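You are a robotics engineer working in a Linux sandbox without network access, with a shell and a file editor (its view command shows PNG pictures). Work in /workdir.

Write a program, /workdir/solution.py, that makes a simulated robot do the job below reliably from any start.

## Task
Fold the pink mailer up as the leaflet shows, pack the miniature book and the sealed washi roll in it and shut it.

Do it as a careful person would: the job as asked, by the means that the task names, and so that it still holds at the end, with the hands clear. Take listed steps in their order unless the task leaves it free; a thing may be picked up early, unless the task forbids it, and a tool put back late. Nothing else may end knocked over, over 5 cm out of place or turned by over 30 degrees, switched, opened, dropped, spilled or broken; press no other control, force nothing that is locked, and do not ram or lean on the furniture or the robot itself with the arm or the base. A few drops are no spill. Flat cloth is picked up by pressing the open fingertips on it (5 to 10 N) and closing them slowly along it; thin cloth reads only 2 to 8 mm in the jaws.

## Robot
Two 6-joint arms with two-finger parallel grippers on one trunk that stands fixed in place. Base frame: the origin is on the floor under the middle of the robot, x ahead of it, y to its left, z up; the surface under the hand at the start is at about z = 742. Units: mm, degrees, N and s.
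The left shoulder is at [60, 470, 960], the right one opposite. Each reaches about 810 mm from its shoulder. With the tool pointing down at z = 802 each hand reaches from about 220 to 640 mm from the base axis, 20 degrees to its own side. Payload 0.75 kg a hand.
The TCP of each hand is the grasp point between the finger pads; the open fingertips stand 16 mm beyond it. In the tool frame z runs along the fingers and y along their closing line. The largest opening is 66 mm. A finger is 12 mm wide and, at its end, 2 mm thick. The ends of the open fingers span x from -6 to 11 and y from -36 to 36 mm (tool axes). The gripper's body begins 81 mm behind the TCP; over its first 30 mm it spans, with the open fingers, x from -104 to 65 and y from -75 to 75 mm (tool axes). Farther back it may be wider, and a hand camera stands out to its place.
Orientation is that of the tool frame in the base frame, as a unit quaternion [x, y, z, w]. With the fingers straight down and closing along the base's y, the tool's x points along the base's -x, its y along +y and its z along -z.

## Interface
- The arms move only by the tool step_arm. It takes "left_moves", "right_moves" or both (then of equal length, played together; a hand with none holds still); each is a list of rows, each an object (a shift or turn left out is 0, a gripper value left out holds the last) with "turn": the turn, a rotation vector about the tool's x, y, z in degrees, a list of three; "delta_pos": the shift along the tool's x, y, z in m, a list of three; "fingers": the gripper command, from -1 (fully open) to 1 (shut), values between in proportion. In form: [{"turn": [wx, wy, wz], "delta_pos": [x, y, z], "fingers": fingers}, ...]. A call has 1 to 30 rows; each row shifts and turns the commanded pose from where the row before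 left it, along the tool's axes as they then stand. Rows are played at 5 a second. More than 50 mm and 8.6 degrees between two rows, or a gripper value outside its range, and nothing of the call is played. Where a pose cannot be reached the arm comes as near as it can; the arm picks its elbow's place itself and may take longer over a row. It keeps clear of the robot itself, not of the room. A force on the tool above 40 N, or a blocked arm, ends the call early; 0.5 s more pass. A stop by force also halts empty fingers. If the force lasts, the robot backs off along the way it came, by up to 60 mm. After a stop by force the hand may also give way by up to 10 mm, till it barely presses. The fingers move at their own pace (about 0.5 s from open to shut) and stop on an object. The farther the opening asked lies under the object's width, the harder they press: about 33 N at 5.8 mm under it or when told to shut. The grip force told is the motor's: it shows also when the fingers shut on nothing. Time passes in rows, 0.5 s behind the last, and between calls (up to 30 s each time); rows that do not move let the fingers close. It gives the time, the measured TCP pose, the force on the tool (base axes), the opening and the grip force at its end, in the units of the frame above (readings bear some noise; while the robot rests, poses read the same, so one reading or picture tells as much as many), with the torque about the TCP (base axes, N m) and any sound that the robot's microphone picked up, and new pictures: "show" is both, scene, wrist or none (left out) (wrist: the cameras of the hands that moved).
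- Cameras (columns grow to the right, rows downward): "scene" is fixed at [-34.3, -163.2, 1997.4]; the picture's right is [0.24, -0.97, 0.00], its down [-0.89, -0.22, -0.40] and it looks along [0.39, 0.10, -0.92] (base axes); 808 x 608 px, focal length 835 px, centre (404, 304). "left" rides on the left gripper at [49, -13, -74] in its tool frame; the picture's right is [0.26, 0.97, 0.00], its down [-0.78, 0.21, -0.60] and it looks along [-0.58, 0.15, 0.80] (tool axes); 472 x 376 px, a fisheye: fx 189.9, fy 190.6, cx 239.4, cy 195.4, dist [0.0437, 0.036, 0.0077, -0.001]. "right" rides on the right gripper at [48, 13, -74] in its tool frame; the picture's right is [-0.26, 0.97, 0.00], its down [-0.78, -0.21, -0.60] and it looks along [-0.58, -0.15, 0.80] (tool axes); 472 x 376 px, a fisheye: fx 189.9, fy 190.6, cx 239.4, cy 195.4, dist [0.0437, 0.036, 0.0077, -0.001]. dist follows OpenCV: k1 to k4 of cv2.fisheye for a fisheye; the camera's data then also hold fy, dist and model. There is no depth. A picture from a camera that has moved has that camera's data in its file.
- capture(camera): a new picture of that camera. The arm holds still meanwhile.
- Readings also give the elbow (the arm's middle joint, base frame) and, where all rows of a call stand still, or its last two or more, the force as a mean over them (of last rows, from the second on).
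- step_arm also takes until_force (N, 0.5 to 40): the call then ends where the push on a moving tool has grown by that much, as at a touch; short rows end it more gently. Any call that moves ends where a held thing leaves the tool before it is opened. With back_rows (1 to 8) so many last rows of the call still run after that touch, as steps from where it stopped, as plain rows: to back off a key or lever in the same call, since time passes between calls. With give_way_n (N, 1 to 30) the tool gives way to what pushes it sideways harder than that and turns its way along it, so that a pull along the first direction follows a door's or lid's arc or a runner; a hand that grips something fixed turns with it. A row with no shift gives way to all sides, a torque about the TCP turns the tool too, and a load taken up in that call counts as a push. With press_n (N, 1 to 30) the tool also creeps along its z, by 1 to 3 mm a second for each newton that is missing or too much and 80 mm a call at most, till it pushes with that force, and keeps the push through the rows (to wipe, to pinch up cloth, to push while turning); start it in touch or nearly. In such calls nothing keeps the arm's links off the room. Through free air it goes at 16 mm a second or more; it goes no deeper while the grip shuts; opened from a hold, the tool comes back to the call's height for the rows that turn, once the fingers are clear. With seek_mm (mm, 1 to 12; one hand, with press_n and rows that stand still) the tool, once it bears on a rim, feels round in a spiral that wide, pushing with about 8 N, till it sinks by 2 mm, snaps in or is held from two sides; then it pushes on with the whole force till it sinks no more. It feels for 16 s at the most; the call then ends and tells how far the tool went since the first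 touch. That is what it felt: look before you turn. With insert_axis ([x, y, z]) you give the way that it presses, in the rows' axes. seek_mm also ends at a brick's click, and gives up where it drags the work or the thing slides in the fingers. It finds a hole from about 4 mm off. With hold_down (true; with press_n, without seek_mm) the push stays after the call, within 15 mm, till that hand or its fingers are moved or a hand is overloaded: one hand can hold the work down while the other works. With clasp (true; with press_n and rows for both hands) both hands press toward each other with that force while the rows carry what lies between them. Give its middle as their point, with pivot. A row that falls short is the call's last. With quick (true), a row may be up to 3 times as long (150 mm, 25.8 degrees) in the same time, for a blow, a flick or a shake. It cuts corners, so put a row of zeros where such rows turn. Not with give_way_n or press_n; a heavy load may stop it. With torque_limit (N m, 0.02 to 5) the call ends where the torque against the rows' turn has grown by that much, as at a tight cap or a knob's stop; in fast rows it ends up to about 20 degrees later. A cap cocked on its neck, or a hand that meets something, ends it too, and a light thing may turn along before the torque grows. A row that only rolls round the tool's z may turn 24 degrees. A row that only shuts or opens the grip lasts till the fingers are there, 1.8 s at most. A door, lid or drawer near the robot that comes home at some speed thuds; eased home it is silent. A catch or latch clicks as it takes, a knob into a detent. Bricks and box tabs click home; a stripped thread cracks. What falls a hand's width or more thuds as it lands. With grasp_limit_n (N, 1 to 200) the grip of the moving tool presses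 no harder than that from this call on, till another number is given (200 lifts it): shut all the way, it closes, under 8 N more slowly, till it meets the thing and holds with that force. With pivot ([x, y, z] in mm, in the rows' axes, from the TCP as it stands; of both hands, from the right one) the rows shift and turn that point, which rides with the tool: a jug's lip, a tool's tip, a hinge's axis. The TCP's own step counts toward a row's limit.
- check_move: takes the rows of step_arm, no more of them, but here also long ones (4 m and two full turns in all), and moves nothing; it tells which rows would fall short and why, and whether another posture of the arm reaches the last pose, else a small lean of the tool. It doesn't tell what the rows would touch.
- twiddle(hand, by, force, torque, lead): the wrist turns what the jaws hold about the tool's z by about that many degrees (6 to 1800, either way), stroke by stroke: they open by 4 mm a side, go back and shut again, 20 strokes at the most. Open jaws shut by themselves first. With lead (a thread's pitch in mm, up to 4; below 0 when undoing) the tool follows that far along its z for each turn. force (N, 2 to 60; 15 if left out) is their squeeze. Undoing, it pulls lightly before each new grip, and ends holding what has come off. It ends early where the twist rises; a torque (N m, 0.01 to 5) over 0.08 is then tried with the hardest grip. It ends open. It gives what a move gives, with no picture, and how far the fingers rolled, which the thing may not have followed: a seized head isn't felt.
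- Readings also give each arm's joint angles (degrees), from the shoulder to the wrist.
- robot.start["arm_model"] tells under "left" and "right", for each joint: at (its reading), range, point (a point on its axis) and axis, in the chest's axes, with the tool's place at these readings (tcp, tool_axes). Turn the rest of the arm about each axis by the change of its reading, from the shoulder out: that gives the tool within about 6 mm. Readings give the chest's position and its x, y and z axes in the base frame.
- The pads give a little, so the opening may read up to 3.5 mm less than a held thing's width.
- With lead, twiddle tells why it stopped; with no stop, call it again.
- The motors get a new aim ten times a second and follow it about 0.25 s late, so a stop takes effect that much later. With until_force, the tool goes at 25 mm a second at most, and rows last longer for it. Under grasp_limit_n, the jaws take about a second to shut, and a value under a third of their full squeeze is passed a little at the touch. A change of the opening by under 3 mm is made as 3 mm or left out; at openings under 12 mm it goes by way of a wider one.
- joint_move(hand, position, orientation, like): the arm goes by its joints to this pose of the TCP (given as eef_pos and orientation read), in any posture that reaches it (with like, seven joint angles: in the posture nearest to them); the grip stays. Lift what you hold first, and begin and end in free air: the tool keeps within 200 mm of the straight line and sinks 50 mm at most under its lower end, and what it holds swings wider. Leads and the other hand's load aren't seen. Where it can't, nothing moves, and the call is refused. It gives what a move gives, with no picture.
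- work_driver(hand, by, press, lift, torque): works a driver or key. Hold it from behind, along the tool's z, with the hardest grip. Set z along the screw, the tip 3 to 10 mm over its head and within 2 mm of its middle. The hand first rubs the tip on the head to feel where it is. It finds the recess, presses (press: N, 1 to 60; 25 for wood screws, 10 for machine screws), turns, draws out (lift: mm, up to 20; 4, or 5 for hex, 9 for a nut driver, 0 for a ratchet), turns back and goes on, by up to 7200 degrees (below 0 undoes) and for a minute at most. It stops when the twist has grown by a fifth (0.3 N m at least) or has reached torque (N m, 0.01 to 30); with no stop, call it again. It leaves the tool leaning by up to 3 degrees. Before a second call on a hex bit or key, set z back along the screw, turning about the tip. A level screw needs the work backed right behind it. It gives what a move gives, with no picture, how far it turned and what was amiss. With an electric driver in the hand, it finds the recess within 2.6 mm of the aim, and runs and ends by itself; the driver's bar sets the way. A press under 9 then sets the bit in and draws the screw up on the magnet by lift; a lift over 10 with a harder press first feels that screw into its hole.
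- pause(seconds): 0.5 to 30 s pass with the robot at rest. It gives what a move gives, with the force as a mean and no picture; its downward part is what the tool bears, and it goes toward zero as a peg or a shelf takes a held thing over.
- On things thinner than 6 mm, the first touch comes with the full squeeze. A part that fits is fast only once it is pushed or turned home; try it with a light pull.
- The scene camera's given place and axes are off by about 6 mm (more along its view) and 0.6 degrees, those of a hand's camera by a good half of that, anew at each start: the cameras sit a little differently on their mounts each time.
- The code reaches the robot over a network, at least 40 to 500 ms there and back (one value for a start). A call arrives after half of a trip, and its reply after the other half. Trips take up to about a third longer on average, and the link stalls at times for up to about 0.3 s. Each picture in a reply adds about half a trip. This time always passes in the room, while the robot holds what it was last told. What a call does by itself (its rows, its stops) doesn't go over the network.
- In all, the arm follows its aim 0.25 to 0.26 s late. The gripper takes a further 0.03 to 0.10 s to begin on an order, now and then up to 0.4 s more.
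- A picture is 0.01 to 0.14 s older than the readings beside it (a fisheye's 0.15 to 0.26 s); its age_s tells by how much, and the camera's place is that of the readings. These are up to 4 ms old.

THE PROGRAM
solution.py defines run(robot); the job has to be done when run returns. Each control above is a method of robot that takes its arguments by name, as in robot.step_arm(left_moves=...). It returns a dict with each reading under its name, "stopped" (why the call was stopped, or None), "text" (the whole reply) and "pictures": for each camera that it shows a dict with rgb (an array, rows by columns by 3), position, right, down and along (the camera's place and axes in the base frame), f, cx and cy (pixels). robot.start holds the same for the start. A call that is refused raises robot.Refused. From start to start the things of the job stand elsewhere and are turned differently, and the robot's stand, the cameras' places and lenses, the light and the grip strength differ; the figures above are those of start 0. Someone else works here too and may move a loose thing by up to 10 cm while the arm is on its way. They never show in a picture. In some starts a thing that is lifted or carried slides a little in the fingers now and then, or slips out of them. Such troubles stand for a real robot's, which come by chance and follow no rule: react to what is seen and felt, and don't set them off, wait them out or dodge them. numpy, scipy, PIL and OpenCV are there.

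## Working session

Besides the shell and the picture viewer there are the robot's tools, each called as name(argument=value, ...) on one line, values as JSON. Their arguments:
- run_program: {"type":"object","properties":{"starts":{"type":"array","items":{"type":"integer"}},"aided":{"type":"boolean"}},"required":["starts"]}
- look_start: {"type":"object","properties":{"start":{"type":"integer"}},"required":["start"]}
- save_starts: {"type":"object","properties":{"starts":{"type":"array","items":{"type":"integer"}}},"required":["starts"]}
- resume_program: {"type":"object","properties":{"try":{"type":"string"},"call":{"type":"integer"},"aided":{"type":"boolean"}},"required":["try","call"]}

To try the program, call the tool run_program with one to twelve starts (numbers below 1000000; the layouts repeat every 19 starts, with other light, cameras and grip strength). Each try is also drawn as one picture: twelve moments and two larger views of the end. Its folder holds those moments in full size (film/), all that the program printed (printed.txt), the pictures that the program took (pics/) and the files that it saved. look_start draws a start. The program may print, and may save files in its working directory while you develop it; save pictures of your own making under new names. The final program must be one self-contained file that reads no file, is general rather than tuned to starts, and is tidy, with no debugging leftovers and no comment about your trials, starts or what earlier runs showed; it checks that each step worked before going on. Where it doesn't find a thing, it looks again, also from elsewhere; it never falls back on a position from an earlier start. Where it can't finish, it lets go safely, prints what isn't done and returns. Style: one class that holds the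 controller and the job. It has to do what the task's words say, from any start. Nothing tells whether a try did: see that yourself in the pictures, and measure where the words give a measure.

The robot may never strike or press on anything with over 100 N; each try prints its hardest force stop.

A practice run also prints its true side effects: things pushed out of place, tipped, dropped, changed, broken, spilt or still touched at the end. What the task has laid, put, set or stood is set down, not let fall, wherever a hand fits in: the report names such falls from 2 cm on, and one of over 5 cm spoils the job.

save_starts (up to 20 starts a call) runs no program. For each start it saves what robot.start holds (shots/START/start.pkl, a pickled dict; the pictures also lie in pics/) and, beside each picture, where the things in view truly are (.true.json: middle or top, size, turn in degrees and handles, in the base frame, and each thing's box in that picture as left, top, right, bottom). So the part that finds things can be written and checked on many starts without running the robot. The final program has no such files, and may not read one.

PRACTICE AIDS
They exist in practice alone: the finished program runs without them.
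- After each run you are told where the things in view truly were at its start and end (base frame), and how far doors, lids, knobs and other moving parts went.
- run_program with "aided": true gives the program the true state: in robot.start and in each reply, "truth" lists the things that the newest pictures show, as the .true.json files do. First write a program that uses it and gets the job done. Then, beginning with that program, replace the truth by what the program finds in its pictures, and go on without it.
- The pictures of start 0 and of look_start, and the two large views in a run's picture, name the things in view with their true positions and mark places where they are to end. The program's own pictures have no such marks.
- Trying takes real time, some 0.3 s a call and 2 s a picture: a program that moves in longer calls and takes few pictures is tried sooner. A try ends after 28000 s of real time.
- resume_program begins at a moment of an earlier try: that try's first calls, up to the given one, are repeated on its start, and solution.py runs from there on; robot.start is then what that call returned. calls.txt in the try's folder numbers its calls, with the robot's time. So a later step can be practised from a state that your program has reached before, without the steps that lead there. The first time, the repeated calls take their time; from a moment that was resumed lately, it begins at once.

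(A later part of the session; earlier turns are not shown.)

View /workdir/tmp/a.png

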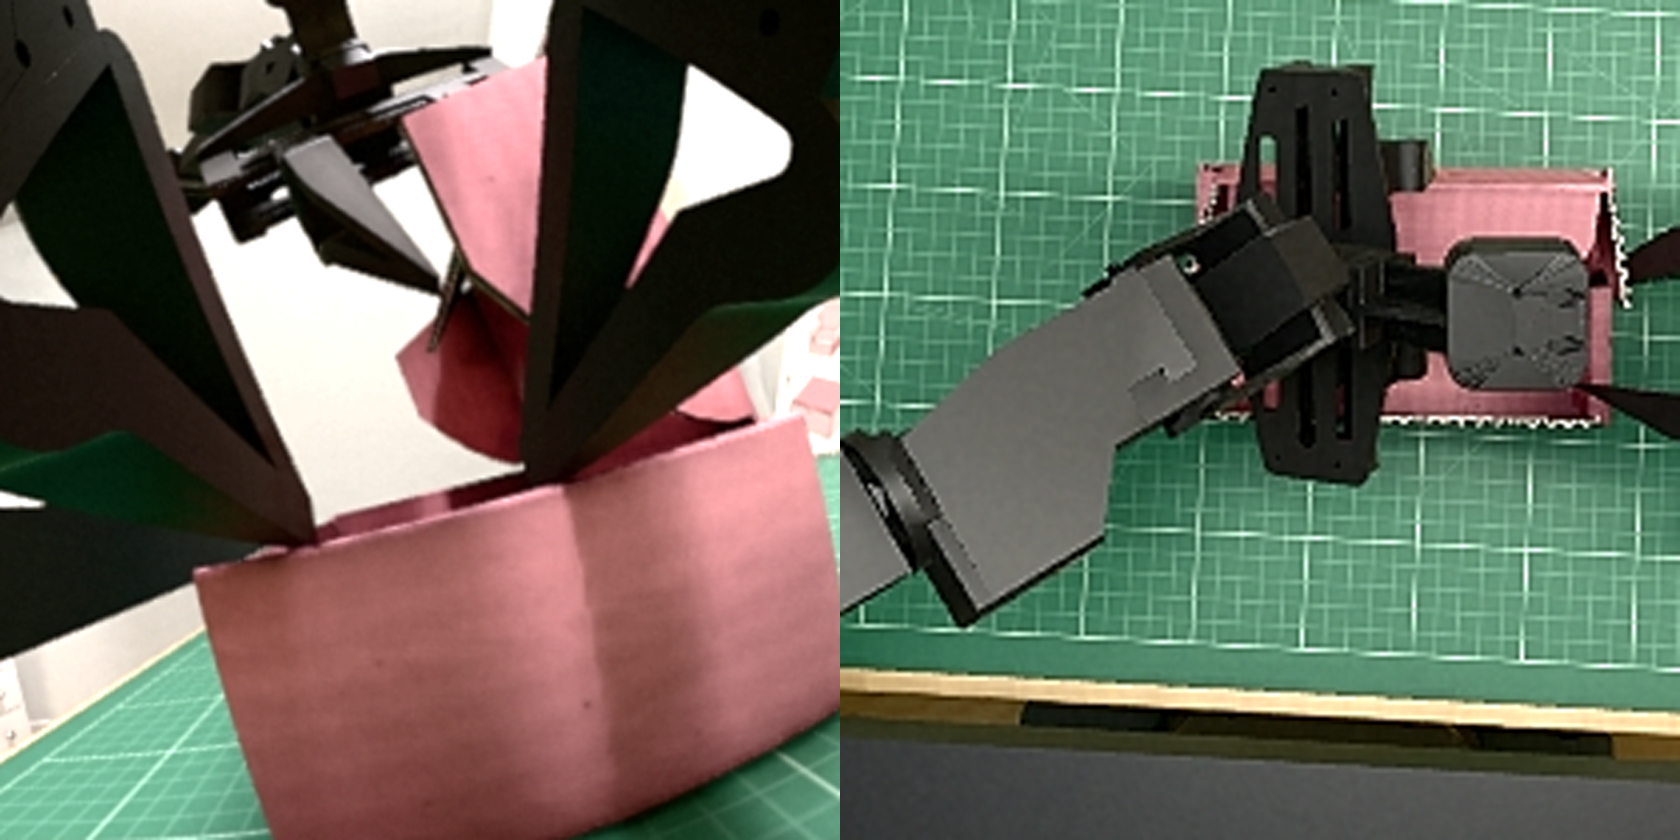

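```bash
cd /workdir && wc -l dev/*.py && cat dev/core.py
```

```text
   27 dev/cam.py
  522 dev/core.py
   88 dev/design.py
   66 dev/fit.py
  110 dev/harness.py
  410 dev/job.py
   39 dev/kin.py
   21 dev/plot.py
 1283 total
import re, numpy as np, cv2
from scipy.spatial.transform import Rotation

HANDS = ('left', 'right')
SIDE = {'left': 1, 'right': -1}
JOINTS = [0, 1, 3, 4, 5, 6]
TABLE = 742.0
CARD = 2.6
OPEN = 66.0
TIP = np.array([2.5, 0.0, 16.0])
UP = np.array([0.0, 0.0, 1.0])
STIFFNESS = np.array([1.25, 4.7, 4.3, 1.1, 2.1, 1.0])


def sin(degrees):
    return np.sin(np.radians(degrees))


def cos(degrees):
    return np.cos(np.radians(degrees))


def unit(v):
    v = np.asarray(v, float)
    return v / np.linalg.norm(v)


def turn(vector):
    """Rotation matrix of a rotation vector in degrees."""
    return cv2.Rodrigues(np.radians(np.asarray(vector, float)))[0]


def angles_of(matrix):
    """Rotation vector of a rotation matrix, in degrees."""
    return Rotation.from_matrix(matrix).as_rotvec(degrees=True)


def frame(axes=np.eye(3), origin=(0, 0, 0)):
    pose = np.eye(4)
    pose[:3, :3], pose[:3, 3] = axes, origin
    return pose


def inverse(pose):
    return frame(pose[:3, :3].T, -pose[:3, :3].T @ pose[:3, 3])


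def carry(pose, points):
    return np.asarray(points, float) @ pose[:3, :3].T + pose[:3, 3]


def nudge(pose, by):
    """The pose shifted by by[:3] and turned about its own origin by by[3:]."""
    return frame(turn(by[3:6]) @ pose[:3, :3], pose[:3, 3] + by[:3])


def gap(pose, origin):
    """The six numbers that nudge origin onto pose."""
    return np.r_[pose[:3, 3] - origin[:3, 3], angles_of(pose[:3, :3] @ origin[:3, :3].T)]


def aim(point, along, camera_side, at=TIP):
    """Tool pose with the tool's point `at` on `point` and the fingers pointing `along`."""
    z = unit(along)
    x = unit(np.asarray(camera_side, float) - z * np.dot(camera_side, z))
    axes = np.array([x, np.cross(z, x), z]).T
    return frame(axes, np.asarray(point, float) - axes @ at)


def finger(point, back, face, opening, camera_side):
    """Waypoint with one fingertip on `point`, its flat side toward `face`, and the hand lying toward `back`."""
    across = np.cross(face, back)
    across = across * np.sign(np.dot(across, camera_side))
    pose = aim(point, -np.asarray(back, float), across)
    pose[:3, 3] += pose[:3, 1] * np.sign(pose[:3, 1] @ face) * opening / 2
    return spot(pose, opening)


def sample(image, pixels):
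    flat = pixels.reshape(-1, 1, 2).astype(np.float32)
    parts = [cv2.remap(image, flat[i:i + 30000], None, cv2.INTER_LINEAR) for i in range(0, len(flat), 30000)]
    return np.concatenate(parts).reshape(pixels.shape[:-1] + image.shape[2:]) if parts else np.zeros(pixels.shape[:-1] + image.shape[2:])


def lens(picture, points):
    """Pixels of points given in the camera's own axes."""
    focal = np.array([picture['f'], picture.get('fy', picture['f'])])
    centre = np.array([picture['cx'], picture['cy']]) - 0.5
    if picture.get('model') != 'fisheye':
        return points[..., :2] / np.maximum(points[..., 2:], 1) * focal + centre
    radius = np.hypot(points[..., 0], points[..., 1]) + 1e-9
    angle = np.arctan2(radius, points[..., 2])
    bent = angle * np.polyval(np.r_[np.array(picture['dist'])[::-1], 1], np.minimum(angle ** 2, 2.5))
    return points[..., :2] * (bent / radius)[..., None] * focal + centre


def mirrored(half):
    return half + [(u, -v) for u, v in half[::-1]]


# name: (parent, a point of the crease, the way from the crease to the free edge, outline), all on the flat blank
PANELS = {
    'base': (None, None, None, mirrored([(-54, 88), (54, 88)])),
    'front': ('base', (-54, 0), (-1, 0), mirrored([(-102.5, 1), (-104, 5.5), (-107.5, 8.8), (-112.5, 10), (-112.5, 85), (-54, 85)])),
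    'back': ('base', (54, 0), (1, 0), mirrored([(54, 85), (113, 85)])),
    'lid': ('back', (113, 0), (1, 0), mirrored([(113, 77), (217.6, 77)])),
    'tuck': ('lid', (217.6, 0), (1, 0), mirrored([(217.6, 73), (251, 73), (261, 70.5), (269, 63), (271.5, 53)]))}
for _hand, _s in SIDE.items():
    _ear = [(56, 85), (56, 132), (59, 135), (96, 135), (110, 110), (111, 85)]
    for _name, _parent, _outline in (
            ('front ear', 'front', [(-u, v) for u, v in _ear]), ('back ear', 'back', _ear),
            ('wing', 'lid', [(114, 77), (117, 88), (124, 100), (134, 111), (161, 127), (195, 127), (212, 77)]),
            ('outer', 'base', [(-53, 88), (-53, 147.2), (53, 147.2), (53, 88)]),
            ('top', _hand + ' outer', [(-50, 147.2), (-50, 154.1), (50, 154.1), (50, 147.2)]),
            ('inner', _hand + ' top', [(-50, 154.1), (-47, 211), (47, 211), (50, 154.1)])):
        PANELS[_hand + ' ' + _name] = (_parent, (0, _s * _outline[0][1]), (0, _s), [(u, _s * v) for u, v in _outline])
SLOT = {'scene': 3, 'left': 9, 'right': 21, **{name: 32 + k for k, name in enumerate(PANELS) if k}}


def along_edges(polygon, step=5.0, trim=2.0):
    """Points along an outline and the outward normals there."""
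    polygon = np.array(polygon, float)
    following = np.roll(polygon, -1, 0)
    sense = np.sign((polygon[:, 0] * following[:, 1] - polygon[:, 1] * following[:, 0]).sum())
    points, normals = [], []
    for a, b in zip(polygon, following):
        length = np.linalg.norm(b - a)
        if length > 2 * trim + 1:
            count = max(1, int((length - 2 * trim) / step))
            for t in trim + (np.arange(count) + 0.5) * (length - 2 * trim) / count:
                points.append(np.r_[a + (b - a) * t / length, CARD / 2])
                normals.append(np.cross(np.r_[(b - a) / length, 0], UP) * sense)
    return np.array(points), np.array(normals)


def spin(point, vector):
    """The motion that turns about a point by a rotation vector in degrees."""
    return frame(origin=point) @ frame(turn(vector)) @ frame(origin=-np.asarray(point, float))
< truncated lines 191-323 >
...     self.drift[hand] = np.clip(self.drift[hand] + (joints + strain - self.plan[hand] - self.strain[hand]) / 0.1, -1, 1)
        self.plan[hand], self.goal[hand], self.strain[hand] = joints, goal, strain
        self.push[hand], self.opening[hand] = push, opening
        pose, jacobian, terms = self.lag_terms(hand, joints, self.drift[hand])
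        command = nudge(pose, jacobian @ (strain - terms @ self.lag[hand]))
        step = inverse(self.command[hand]) @ command
        self.command[hand] = command
        self.audit()
        return {'delta_pos': (step[:3, 3] / 1000).tolist(), 'turn': angles_of(step[:3, :3]).tolist(), 'fingers': self.fingers(hand)}

    def fingers(self, hand):
        return float(np.clip(1 - 2 * self.opening[hand] / OPEN, -1, 1))

    def move(self, speed=25.0, rest=0, free=False, show='none', squeeze=None, again=3, **ways):
        """Lead the hands through their waypoints (in the box's frame), speed in mm a row."""
        box = self.box()
        ways = {h: way if isinstance(way, list) else [way] for h, way in ways.items()}
        rows, ends = {h: [] for h in ways}, []
        for leg in range(max(map(len, ways.values()))):
            legs, count = {}, 1
            for hand, way in ways.items():
                pose, opening, push = way[min(leg, len(way) - 1)]
                tip = self.goal[hand] @ frame(origin=TIP)
                span = gap(box @ pose @ frame(origin=TIP), tip)
                push = box[:3, :3] @ push - self.push[hand]
                legs[hand] = tip, span, self.opening[hand], opening - self.opening[hand], self.push[hand], push
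                count = max(count, np.linalg.norm(span[:3]) / speed, np.linalg.norm(span[3:]) / min(6.0, 1.5 + speed / 4), np.linalg.norm(push) / 5)
            count = int(np.ceil(count - 1e-6))
            for share in np.arange(1, count + 1) / count:
                for hand, (tip, span, opening, wider, push, harder) in legs.items():
                    rows[hand].append(self.row(hand, nudge(tip, span * share) @ frame(origin=-TIP), opening + wider * share, push + harder * share))
            ends.append(len(rows[hand]))
        for hand in ways:
            rows[hand] += [{'fingers': self.fingers(hand)}] * rest
        total = len(next(iter(rows.values())))
        for first in range(0, total, 30):
            last = first + 30 >= total
            self.now = self.robot.step_arm(show=show if last else 'none', **({'grasp_limit_n': squeeze} if squeeze else {}),
                                           **{h + '_moves': r[first:first + 30] for h, r in rows.items()})
            trouble = self.now['stopped'] or [v for k, v in self.now.items() if 'out of reach' in k]
            if trouble:
                print('STOPPED', trouble)
                self.recover(ways)
                if again and 'left the tool' in str(trouble):
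                    leg = np.searchsorted(ends, first + int(re.search(r'row (\d+)|$', trouble).group(1) or 30))
                    return self.move(speed, rest, free, show, squeeze, again - 1, **{h: way[min(leg, len(way) - 1):] for h, way in ways.items()})
                raise RuntimeError(trouble)
        if free:
            for hand in ways:
                self.learn_lag(hand)

    def swing(self, hand, waypoint):
        """Waypoints that take the fingertips straight to a waypoint, with the hand turning as its joints allow."""
        box = self.box()
        end = self.posture(hand, box @ waypoint[0])
        if end is None:
            raise RuntimeError(f'NO POSTURE {hand} {waypoint[0][:3, 3].round()}')
        start, first, last = self.plan[hand] + self.offsets(hand), carry(self.goal[hand], TIP), carry(box @ waypoint[0], TIP)
        steps = int(np.ceil(np.abs(end - start).max() / 22 + 0.1))
        way = []
        for share in np.arange(1, steps + 1) / steps:
            axes = self.forward(hand, start + (end - start) * share)[0][:3, :3]
            way.append(spot(inverse(box) @ frame(axes, first + (last - first) * share - axes @ TIP), waypoint[1]))
        return way

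    def travel(self, hand, waypoint):
        self.move(speed=40, **{hand: self.swing(hand, waypoint)})

    def recover(self, moved):
        """After a stop both arms' commands are where they stand; a hand that was holding the box bears on it again."""
        holders = {h: spot(*self.here(h)[:2], self.box()[:3, :3].T @ self.push[h]) for h in HANDS if h not in moved and self.push[h].any()}
        for hand in HANDS:
            self.goal[hand], self.plan[hand], self.drift[hand] = self.true_pose(hand), self.read_joints(hand), np.zeros(6)
            _, jacobian, terms = self.lag_terms(hand, self.plan[hand], self.drift[hand])
            self.command[hand] = nudge(self.read_pose(hand), -jacobian @ terms @ self.lag[hand])
            self.lag_spread[hand][:6, :6] += np.eye(6) * 0.1 ** 2
            self.push[hand], self.strain[hand] = np.zeros(3), np.zeros(6)
            if hand in moved:
                self.opening[hand] = min(self.now[hand + '_opening'], OPEN)
        if holders:
            self.move(speed=3, **holders)

    def jaws(self, hand, opening, squeeze=None, rows=2):
        self.opening[hand] = opening
        self.now = self.robot.step_arm(**{hand + '_moves': [{'fingers': self.fingers(hand)}] * rows}, **({'grasp_limit_n': squeeze} if squeeze else {}))
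        if self.now['stopped']:
            self.recover([hand])
            raise RuntimeError(self.now['stopped'])
        return self.now[hand + '_opening']

    def audit(self):
        pass

    def feel(self, hand, waypoint, push):
        """Go to a waypoint just within something, with a push; gives the waypoint at which the hand was stopped."""
        self.move(speed=4, rest=2, **{hand: spot(*waypoint[:2], push)})
        way = unit(push)
        return shifted(waypoint, way * ((self.tip(hand) - carry(waypoint[0], TIP)) @ way))

    def land(self, hand, waypoint):
        """Come down onto the surface at a waypoint; gives the waypoint at the height where it was felt."""
        self.move(**{hand: shifted(waypoint, UP * 22)})
        self.move(speed=5, free=True, rest=1, **{hand: shifted(waypoint, UP * 7)})
        return self.feel(hand, shifted(waypoint, -UP * 2), -UP * 4)

    def press(self, hand, waypoint, force):
        """Come down on the card at a waypoint and bear on it with about that force."""
        self.move(speed=3, rest=1, **{hand: bearing(self.land(hand, waypoint), force)})

    def here(self, hand):
        return spot(inverse(self.box()) @ self.goal[hand], self.opening[hand])

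    def rise(self, hand, height):
        """Stop bearing and lift the hand."""
        self.move(speed=6, **{hand: [self.here(hand), shifted(self.here(hand), UP * 6)]})
        self.move(**{hand: shifted(self.here(hand), UP * height)})

    def learn_lag(self, hand):
        _, jacobian, terms = self.lag_terms(hand, self.plan[hand], self.drift[hand])
        sees = jacobian @ terms
        miss = gap(self.read_pose(hand), self.command[hand]) - sees @ self.lag[hand]
        spread = self.lag_spread[hand] + np.diag(np.r_[[0.03] * 6, np.zeros(8)] ** 2)
        noise = jacobian @ jacobian.T * 0.15 ** 2 + np.diag([0.3] * 3 + [0.1] * 3) ** 2
        gain = spread @ sees.T @ np.linalg.inv(sees @ spread @ sees.T + noise)
        self.lag[hand] = self.lag[hand] + gain @ miss
        self.lag_spread[hand] = spread - gain @ sees @ spread

    # ---- vision
    def view(self, name, reply=None):
        picture = dict((reply or self.robot.capture(camera=name))['pictures'][name])
        rgb = picture['rgb'].astype(np.float32)
        light = rgb.mean(2)
        red = cv2.GaussianBlur((rgb[..., 0] - rgb[..., 1]) / (3 * light + 30), (0, 0), 1.5)
        light = cv2.GaussianBlur(light, (0, 0), 1.0)
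        axes = Rotation.from_matrix(np.array([picture[k] for k in ('right', 'down', 'along')]).T).as_matrix()
        picture.update(name=name, reply=self.now, given=frame(axes, picture['position']), contrast=rgb[..., 0] - rgb[..., 1],
                       pink=((red > 0.05) & (light > 70)).astype(np.float32),
                       mat=((red < -0.06) & (light > 25)).astype(np.float32))
        return picture

    def camera(self, view, state=None):
        state = self.state if state is None else state
        name, slot = view['name'], SLOT[view['name']]
        if name == 'scene':
            return nudge(view['given'], state[slot:slot + 6])
        mount = nudge(inverse(self.read_pose(name, view['reply'])) @ view['given'], state[slot + 6:slot + 12])
        return self.true_pose(name, state, view['reply']) @ mount

    def project(self, view, points, state=None):
        return lens(view, carry(inverse(self.camera(view, state)), points))

    def panels(self, state=None):
        """The motion that takes each panel from the flat blank to where it is, in the box's frame."""
        state = self.state if state is None else state
        poses = {}
        for name, (parent, crease, out, _) in PANELS.items():
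            poses[name] = poses[parent] @ spin([*crease, CARD / 2], np.array([out[1], -out[0], 0]) * state[SLOT[name]]) if parent else np.eye(4)
        return poses

    def panel(self, name, angle):
        state = self.state.copy()
        state[SLOT[name]] = angle
        return self.panels(state)[name]

    def find_blank(self, view):
        cell = 4.0
        xs, ys = np.arange(-50, 900, cell), np.arange(-650, 650, cell)
        pixels = self.project(view, np.stack(np.broadcast_arrays(xs[:, None], ys[None], TABLE), -1))
        chart = sample(view['pink'], pixels) - sample(view['mat'], pixels)
        best = (-1e9,)
        for yaw in range(-60, 61, 2):
            shape = np.zeros((161, 161), np.uint8)
            for *_, outline in PANELS.values():
                corners = np.array(outline) @ turn([0, 0, yaw])[:2, :2].T / cell + 80
                cv2.fillPoly(shape, [np.round(corners[:, ::-1] * 16).astype(np.int32)], 1, shift=4)
            mask = 2.0 * shape - cv2.dilate(shape, np.ones((9, 9), np.uint8))
            score = cv2.matchTemplate(chart, mask.astype(np.float32), cv2.TM_CCORR) / np.abs(mask).sum()
            i, j = np.unravel_index(score.argmax(), score.shape)
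            best = max(best, (score[i, j], xs[i + 80], ys[j + 80], yaw))
        return best

    def fit_blank(self, view, windows):
        edges = [along_edges(panel[3]) for panel in PANELS.values()]
        owner = np.concatenate([[k] * len(e[0]) for k, e in enumerate(edges)])
        middle, outward = (np.vstack(part) for part in zip(*edges))

        def place(points, which, state):
            poses = np.array(list(self.panels(state).values()))[which]
            return self.project(view, carry(self.box(state), np.einsum('nij,nj->ni', poses[:, :3, :3], points) + poses[:, :3, 3]), state)

        prior, state, known = self.state, self.state.copy(), np.linalg.inv(self.spread)
        for window in windows:
            pixels = place(middle, owner, state)
            tangent = place(middle + np.cross(UP, outward) * 0.5, owner, state) - pixels
            normal = tangent[:, ::-1] * [1, -1] / (np.linalg.norm(tangent, axis=1, keepdims=True) + 1e-9)
            normal *= np.sign(((place(middle + outward * 0.5, owner, state) - pixels) * normal).sum(1))[:, None]
            points = middle + UP * CARD / 2 * np.sign(((place(middle + UP, owner, state) - pixels) * normal).sum(1))[:, None]
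            cover = np.zeros(view['pink'].shape, np.float32)
            for k in range(len(edges)):
                cv2.fillPoly(cover, [np.round(pixels[owner == k] * 16).astype(np.int32)], 1, shift=4)
            pixels = place(points, owner, state)
            clear = sample(cover, pixels[:, None] + normal[:, None] * np.array([[2], [4], [6]])).max(1) < 0.5
            steps = np.arange(-window - 3, window + 3.1, 0.5)
            line = pixels[:, None] + normal[:, None] * steps[:, None]
            contrast, pink, mat = (sample(view[k], line) for k in ('contrast', 'pink', 'mat'))
            steps = steps[6:-6]
            strength = (contrast[:, 4:-8] - contrast[:, 8:-4]) * (pink[:, :-12] > 0.5) * (mat[:, 12:] > 0.5) * (1 - 0.3 * np.abs(steps) / window)
            index = np.clip(strength.argmax(1), 1, len(steps) - 2)
            a, b, c = (strength[np.arange(len(index)), index + k] for k in (-1, 0, 1))
            shift = steps[index] + 0.5 * np.clip((a - c) / (2 * (a - 2 * b + c) - 1e-9), -0.5, 0.5)
            seen = (b > 15) & clear
            found = (pixels + normal * shift[:, None])[seen]
            miss = lambda s: ((place(points[seen], owner[seen], s) - found) * normal[seen]).sum(1)
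            error = miss(state)
            slope = np.array([(miss(state + d) - error) / 0.01 for d in np.eye(len(state)) * 0.01]).T
            step = np.zeros(len(state))
            for _ in range(3):
                weight = 1 / (1 + ((error + slope @ step) / (window / 4)) ** 2) / 1.5 ** 2
                info = known + slope.T @ (slope * weight[:, None])
                step = -np.linalg.solve(info, slope.T @ (weight * error) + known @ (state - prior))
            state = state + step
        self.state, self.spread = state, np.linalg.inv(info)
        return int(seen.sum()), round(float(np.median(np.abs(error + slope @ step))), 2)

    def doubt(self, shift=0.0, yaw=0.0, **creases):
        """Allow for a slip of the box, and set creases to (angle, how far off it may be)."""
        self.spread[:3, :3] += np.diag([shift, shift, yaw]) ** 2
        for name, (angle, spread) in creases.items():
            k = SLOT[name]
            self.spread[k], self.spread[:, k] = 0, 0
            self.state[k], self.spread[k, k] = angle, spread ** 2

    def calibrate(self):
        for hand in HANDS:
            self.anchor(hand, aim([330, 420 * SIDE[hand], 960], -UP, [-1, 0, 0]))
        scene = self.view('scene')
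        score, *self.state[:3] = self.find_blank(scene)
        print('blank', round(float(score), 2), self.state[:3], self.fit_blank(scene, (6, 3, 2)))
        stations = [((60, 150, 170), (0.1, -0.3), (0, -1)), ((130, 130, 100), (0, 0), (0.3, -1)), ((60, 130, 90), (0.1, -0.7), (0.1, -1)),
                    ((-30, 120, 90), (0.6, -0.2), (-1, 0.3)), ((20, 140, 100), (-0.2, -0.1), (-1, -0.7)), ((90, 120, 130), (0.3, -0.4), (-1, -0.2))]
        report = []
        for k, (place, lean, side) in enumerate(stations):
            ways = {}
            for hand in HANDS:
                m = np.array([1, SIDE[hand], 1])
                back = self.box()[:3, :3].T
                ways[hand] = spot(aim(m * place, back @ (m * [*lean, -1]), back @ (m * [*side, 0])), OPEN)
            self.move(rest=2, free=True, show='wrist', **ways)
            for hand in HANDS:
                miss = gap(self.true_pose(hand), self.goal[hand])[:3].round(1)
                report.append(self.fit_blank(self.view(hand, self.now), (24, 12, 6, 3, 2) if k < 2 else (8, 4, 2)))
        print(report)
```

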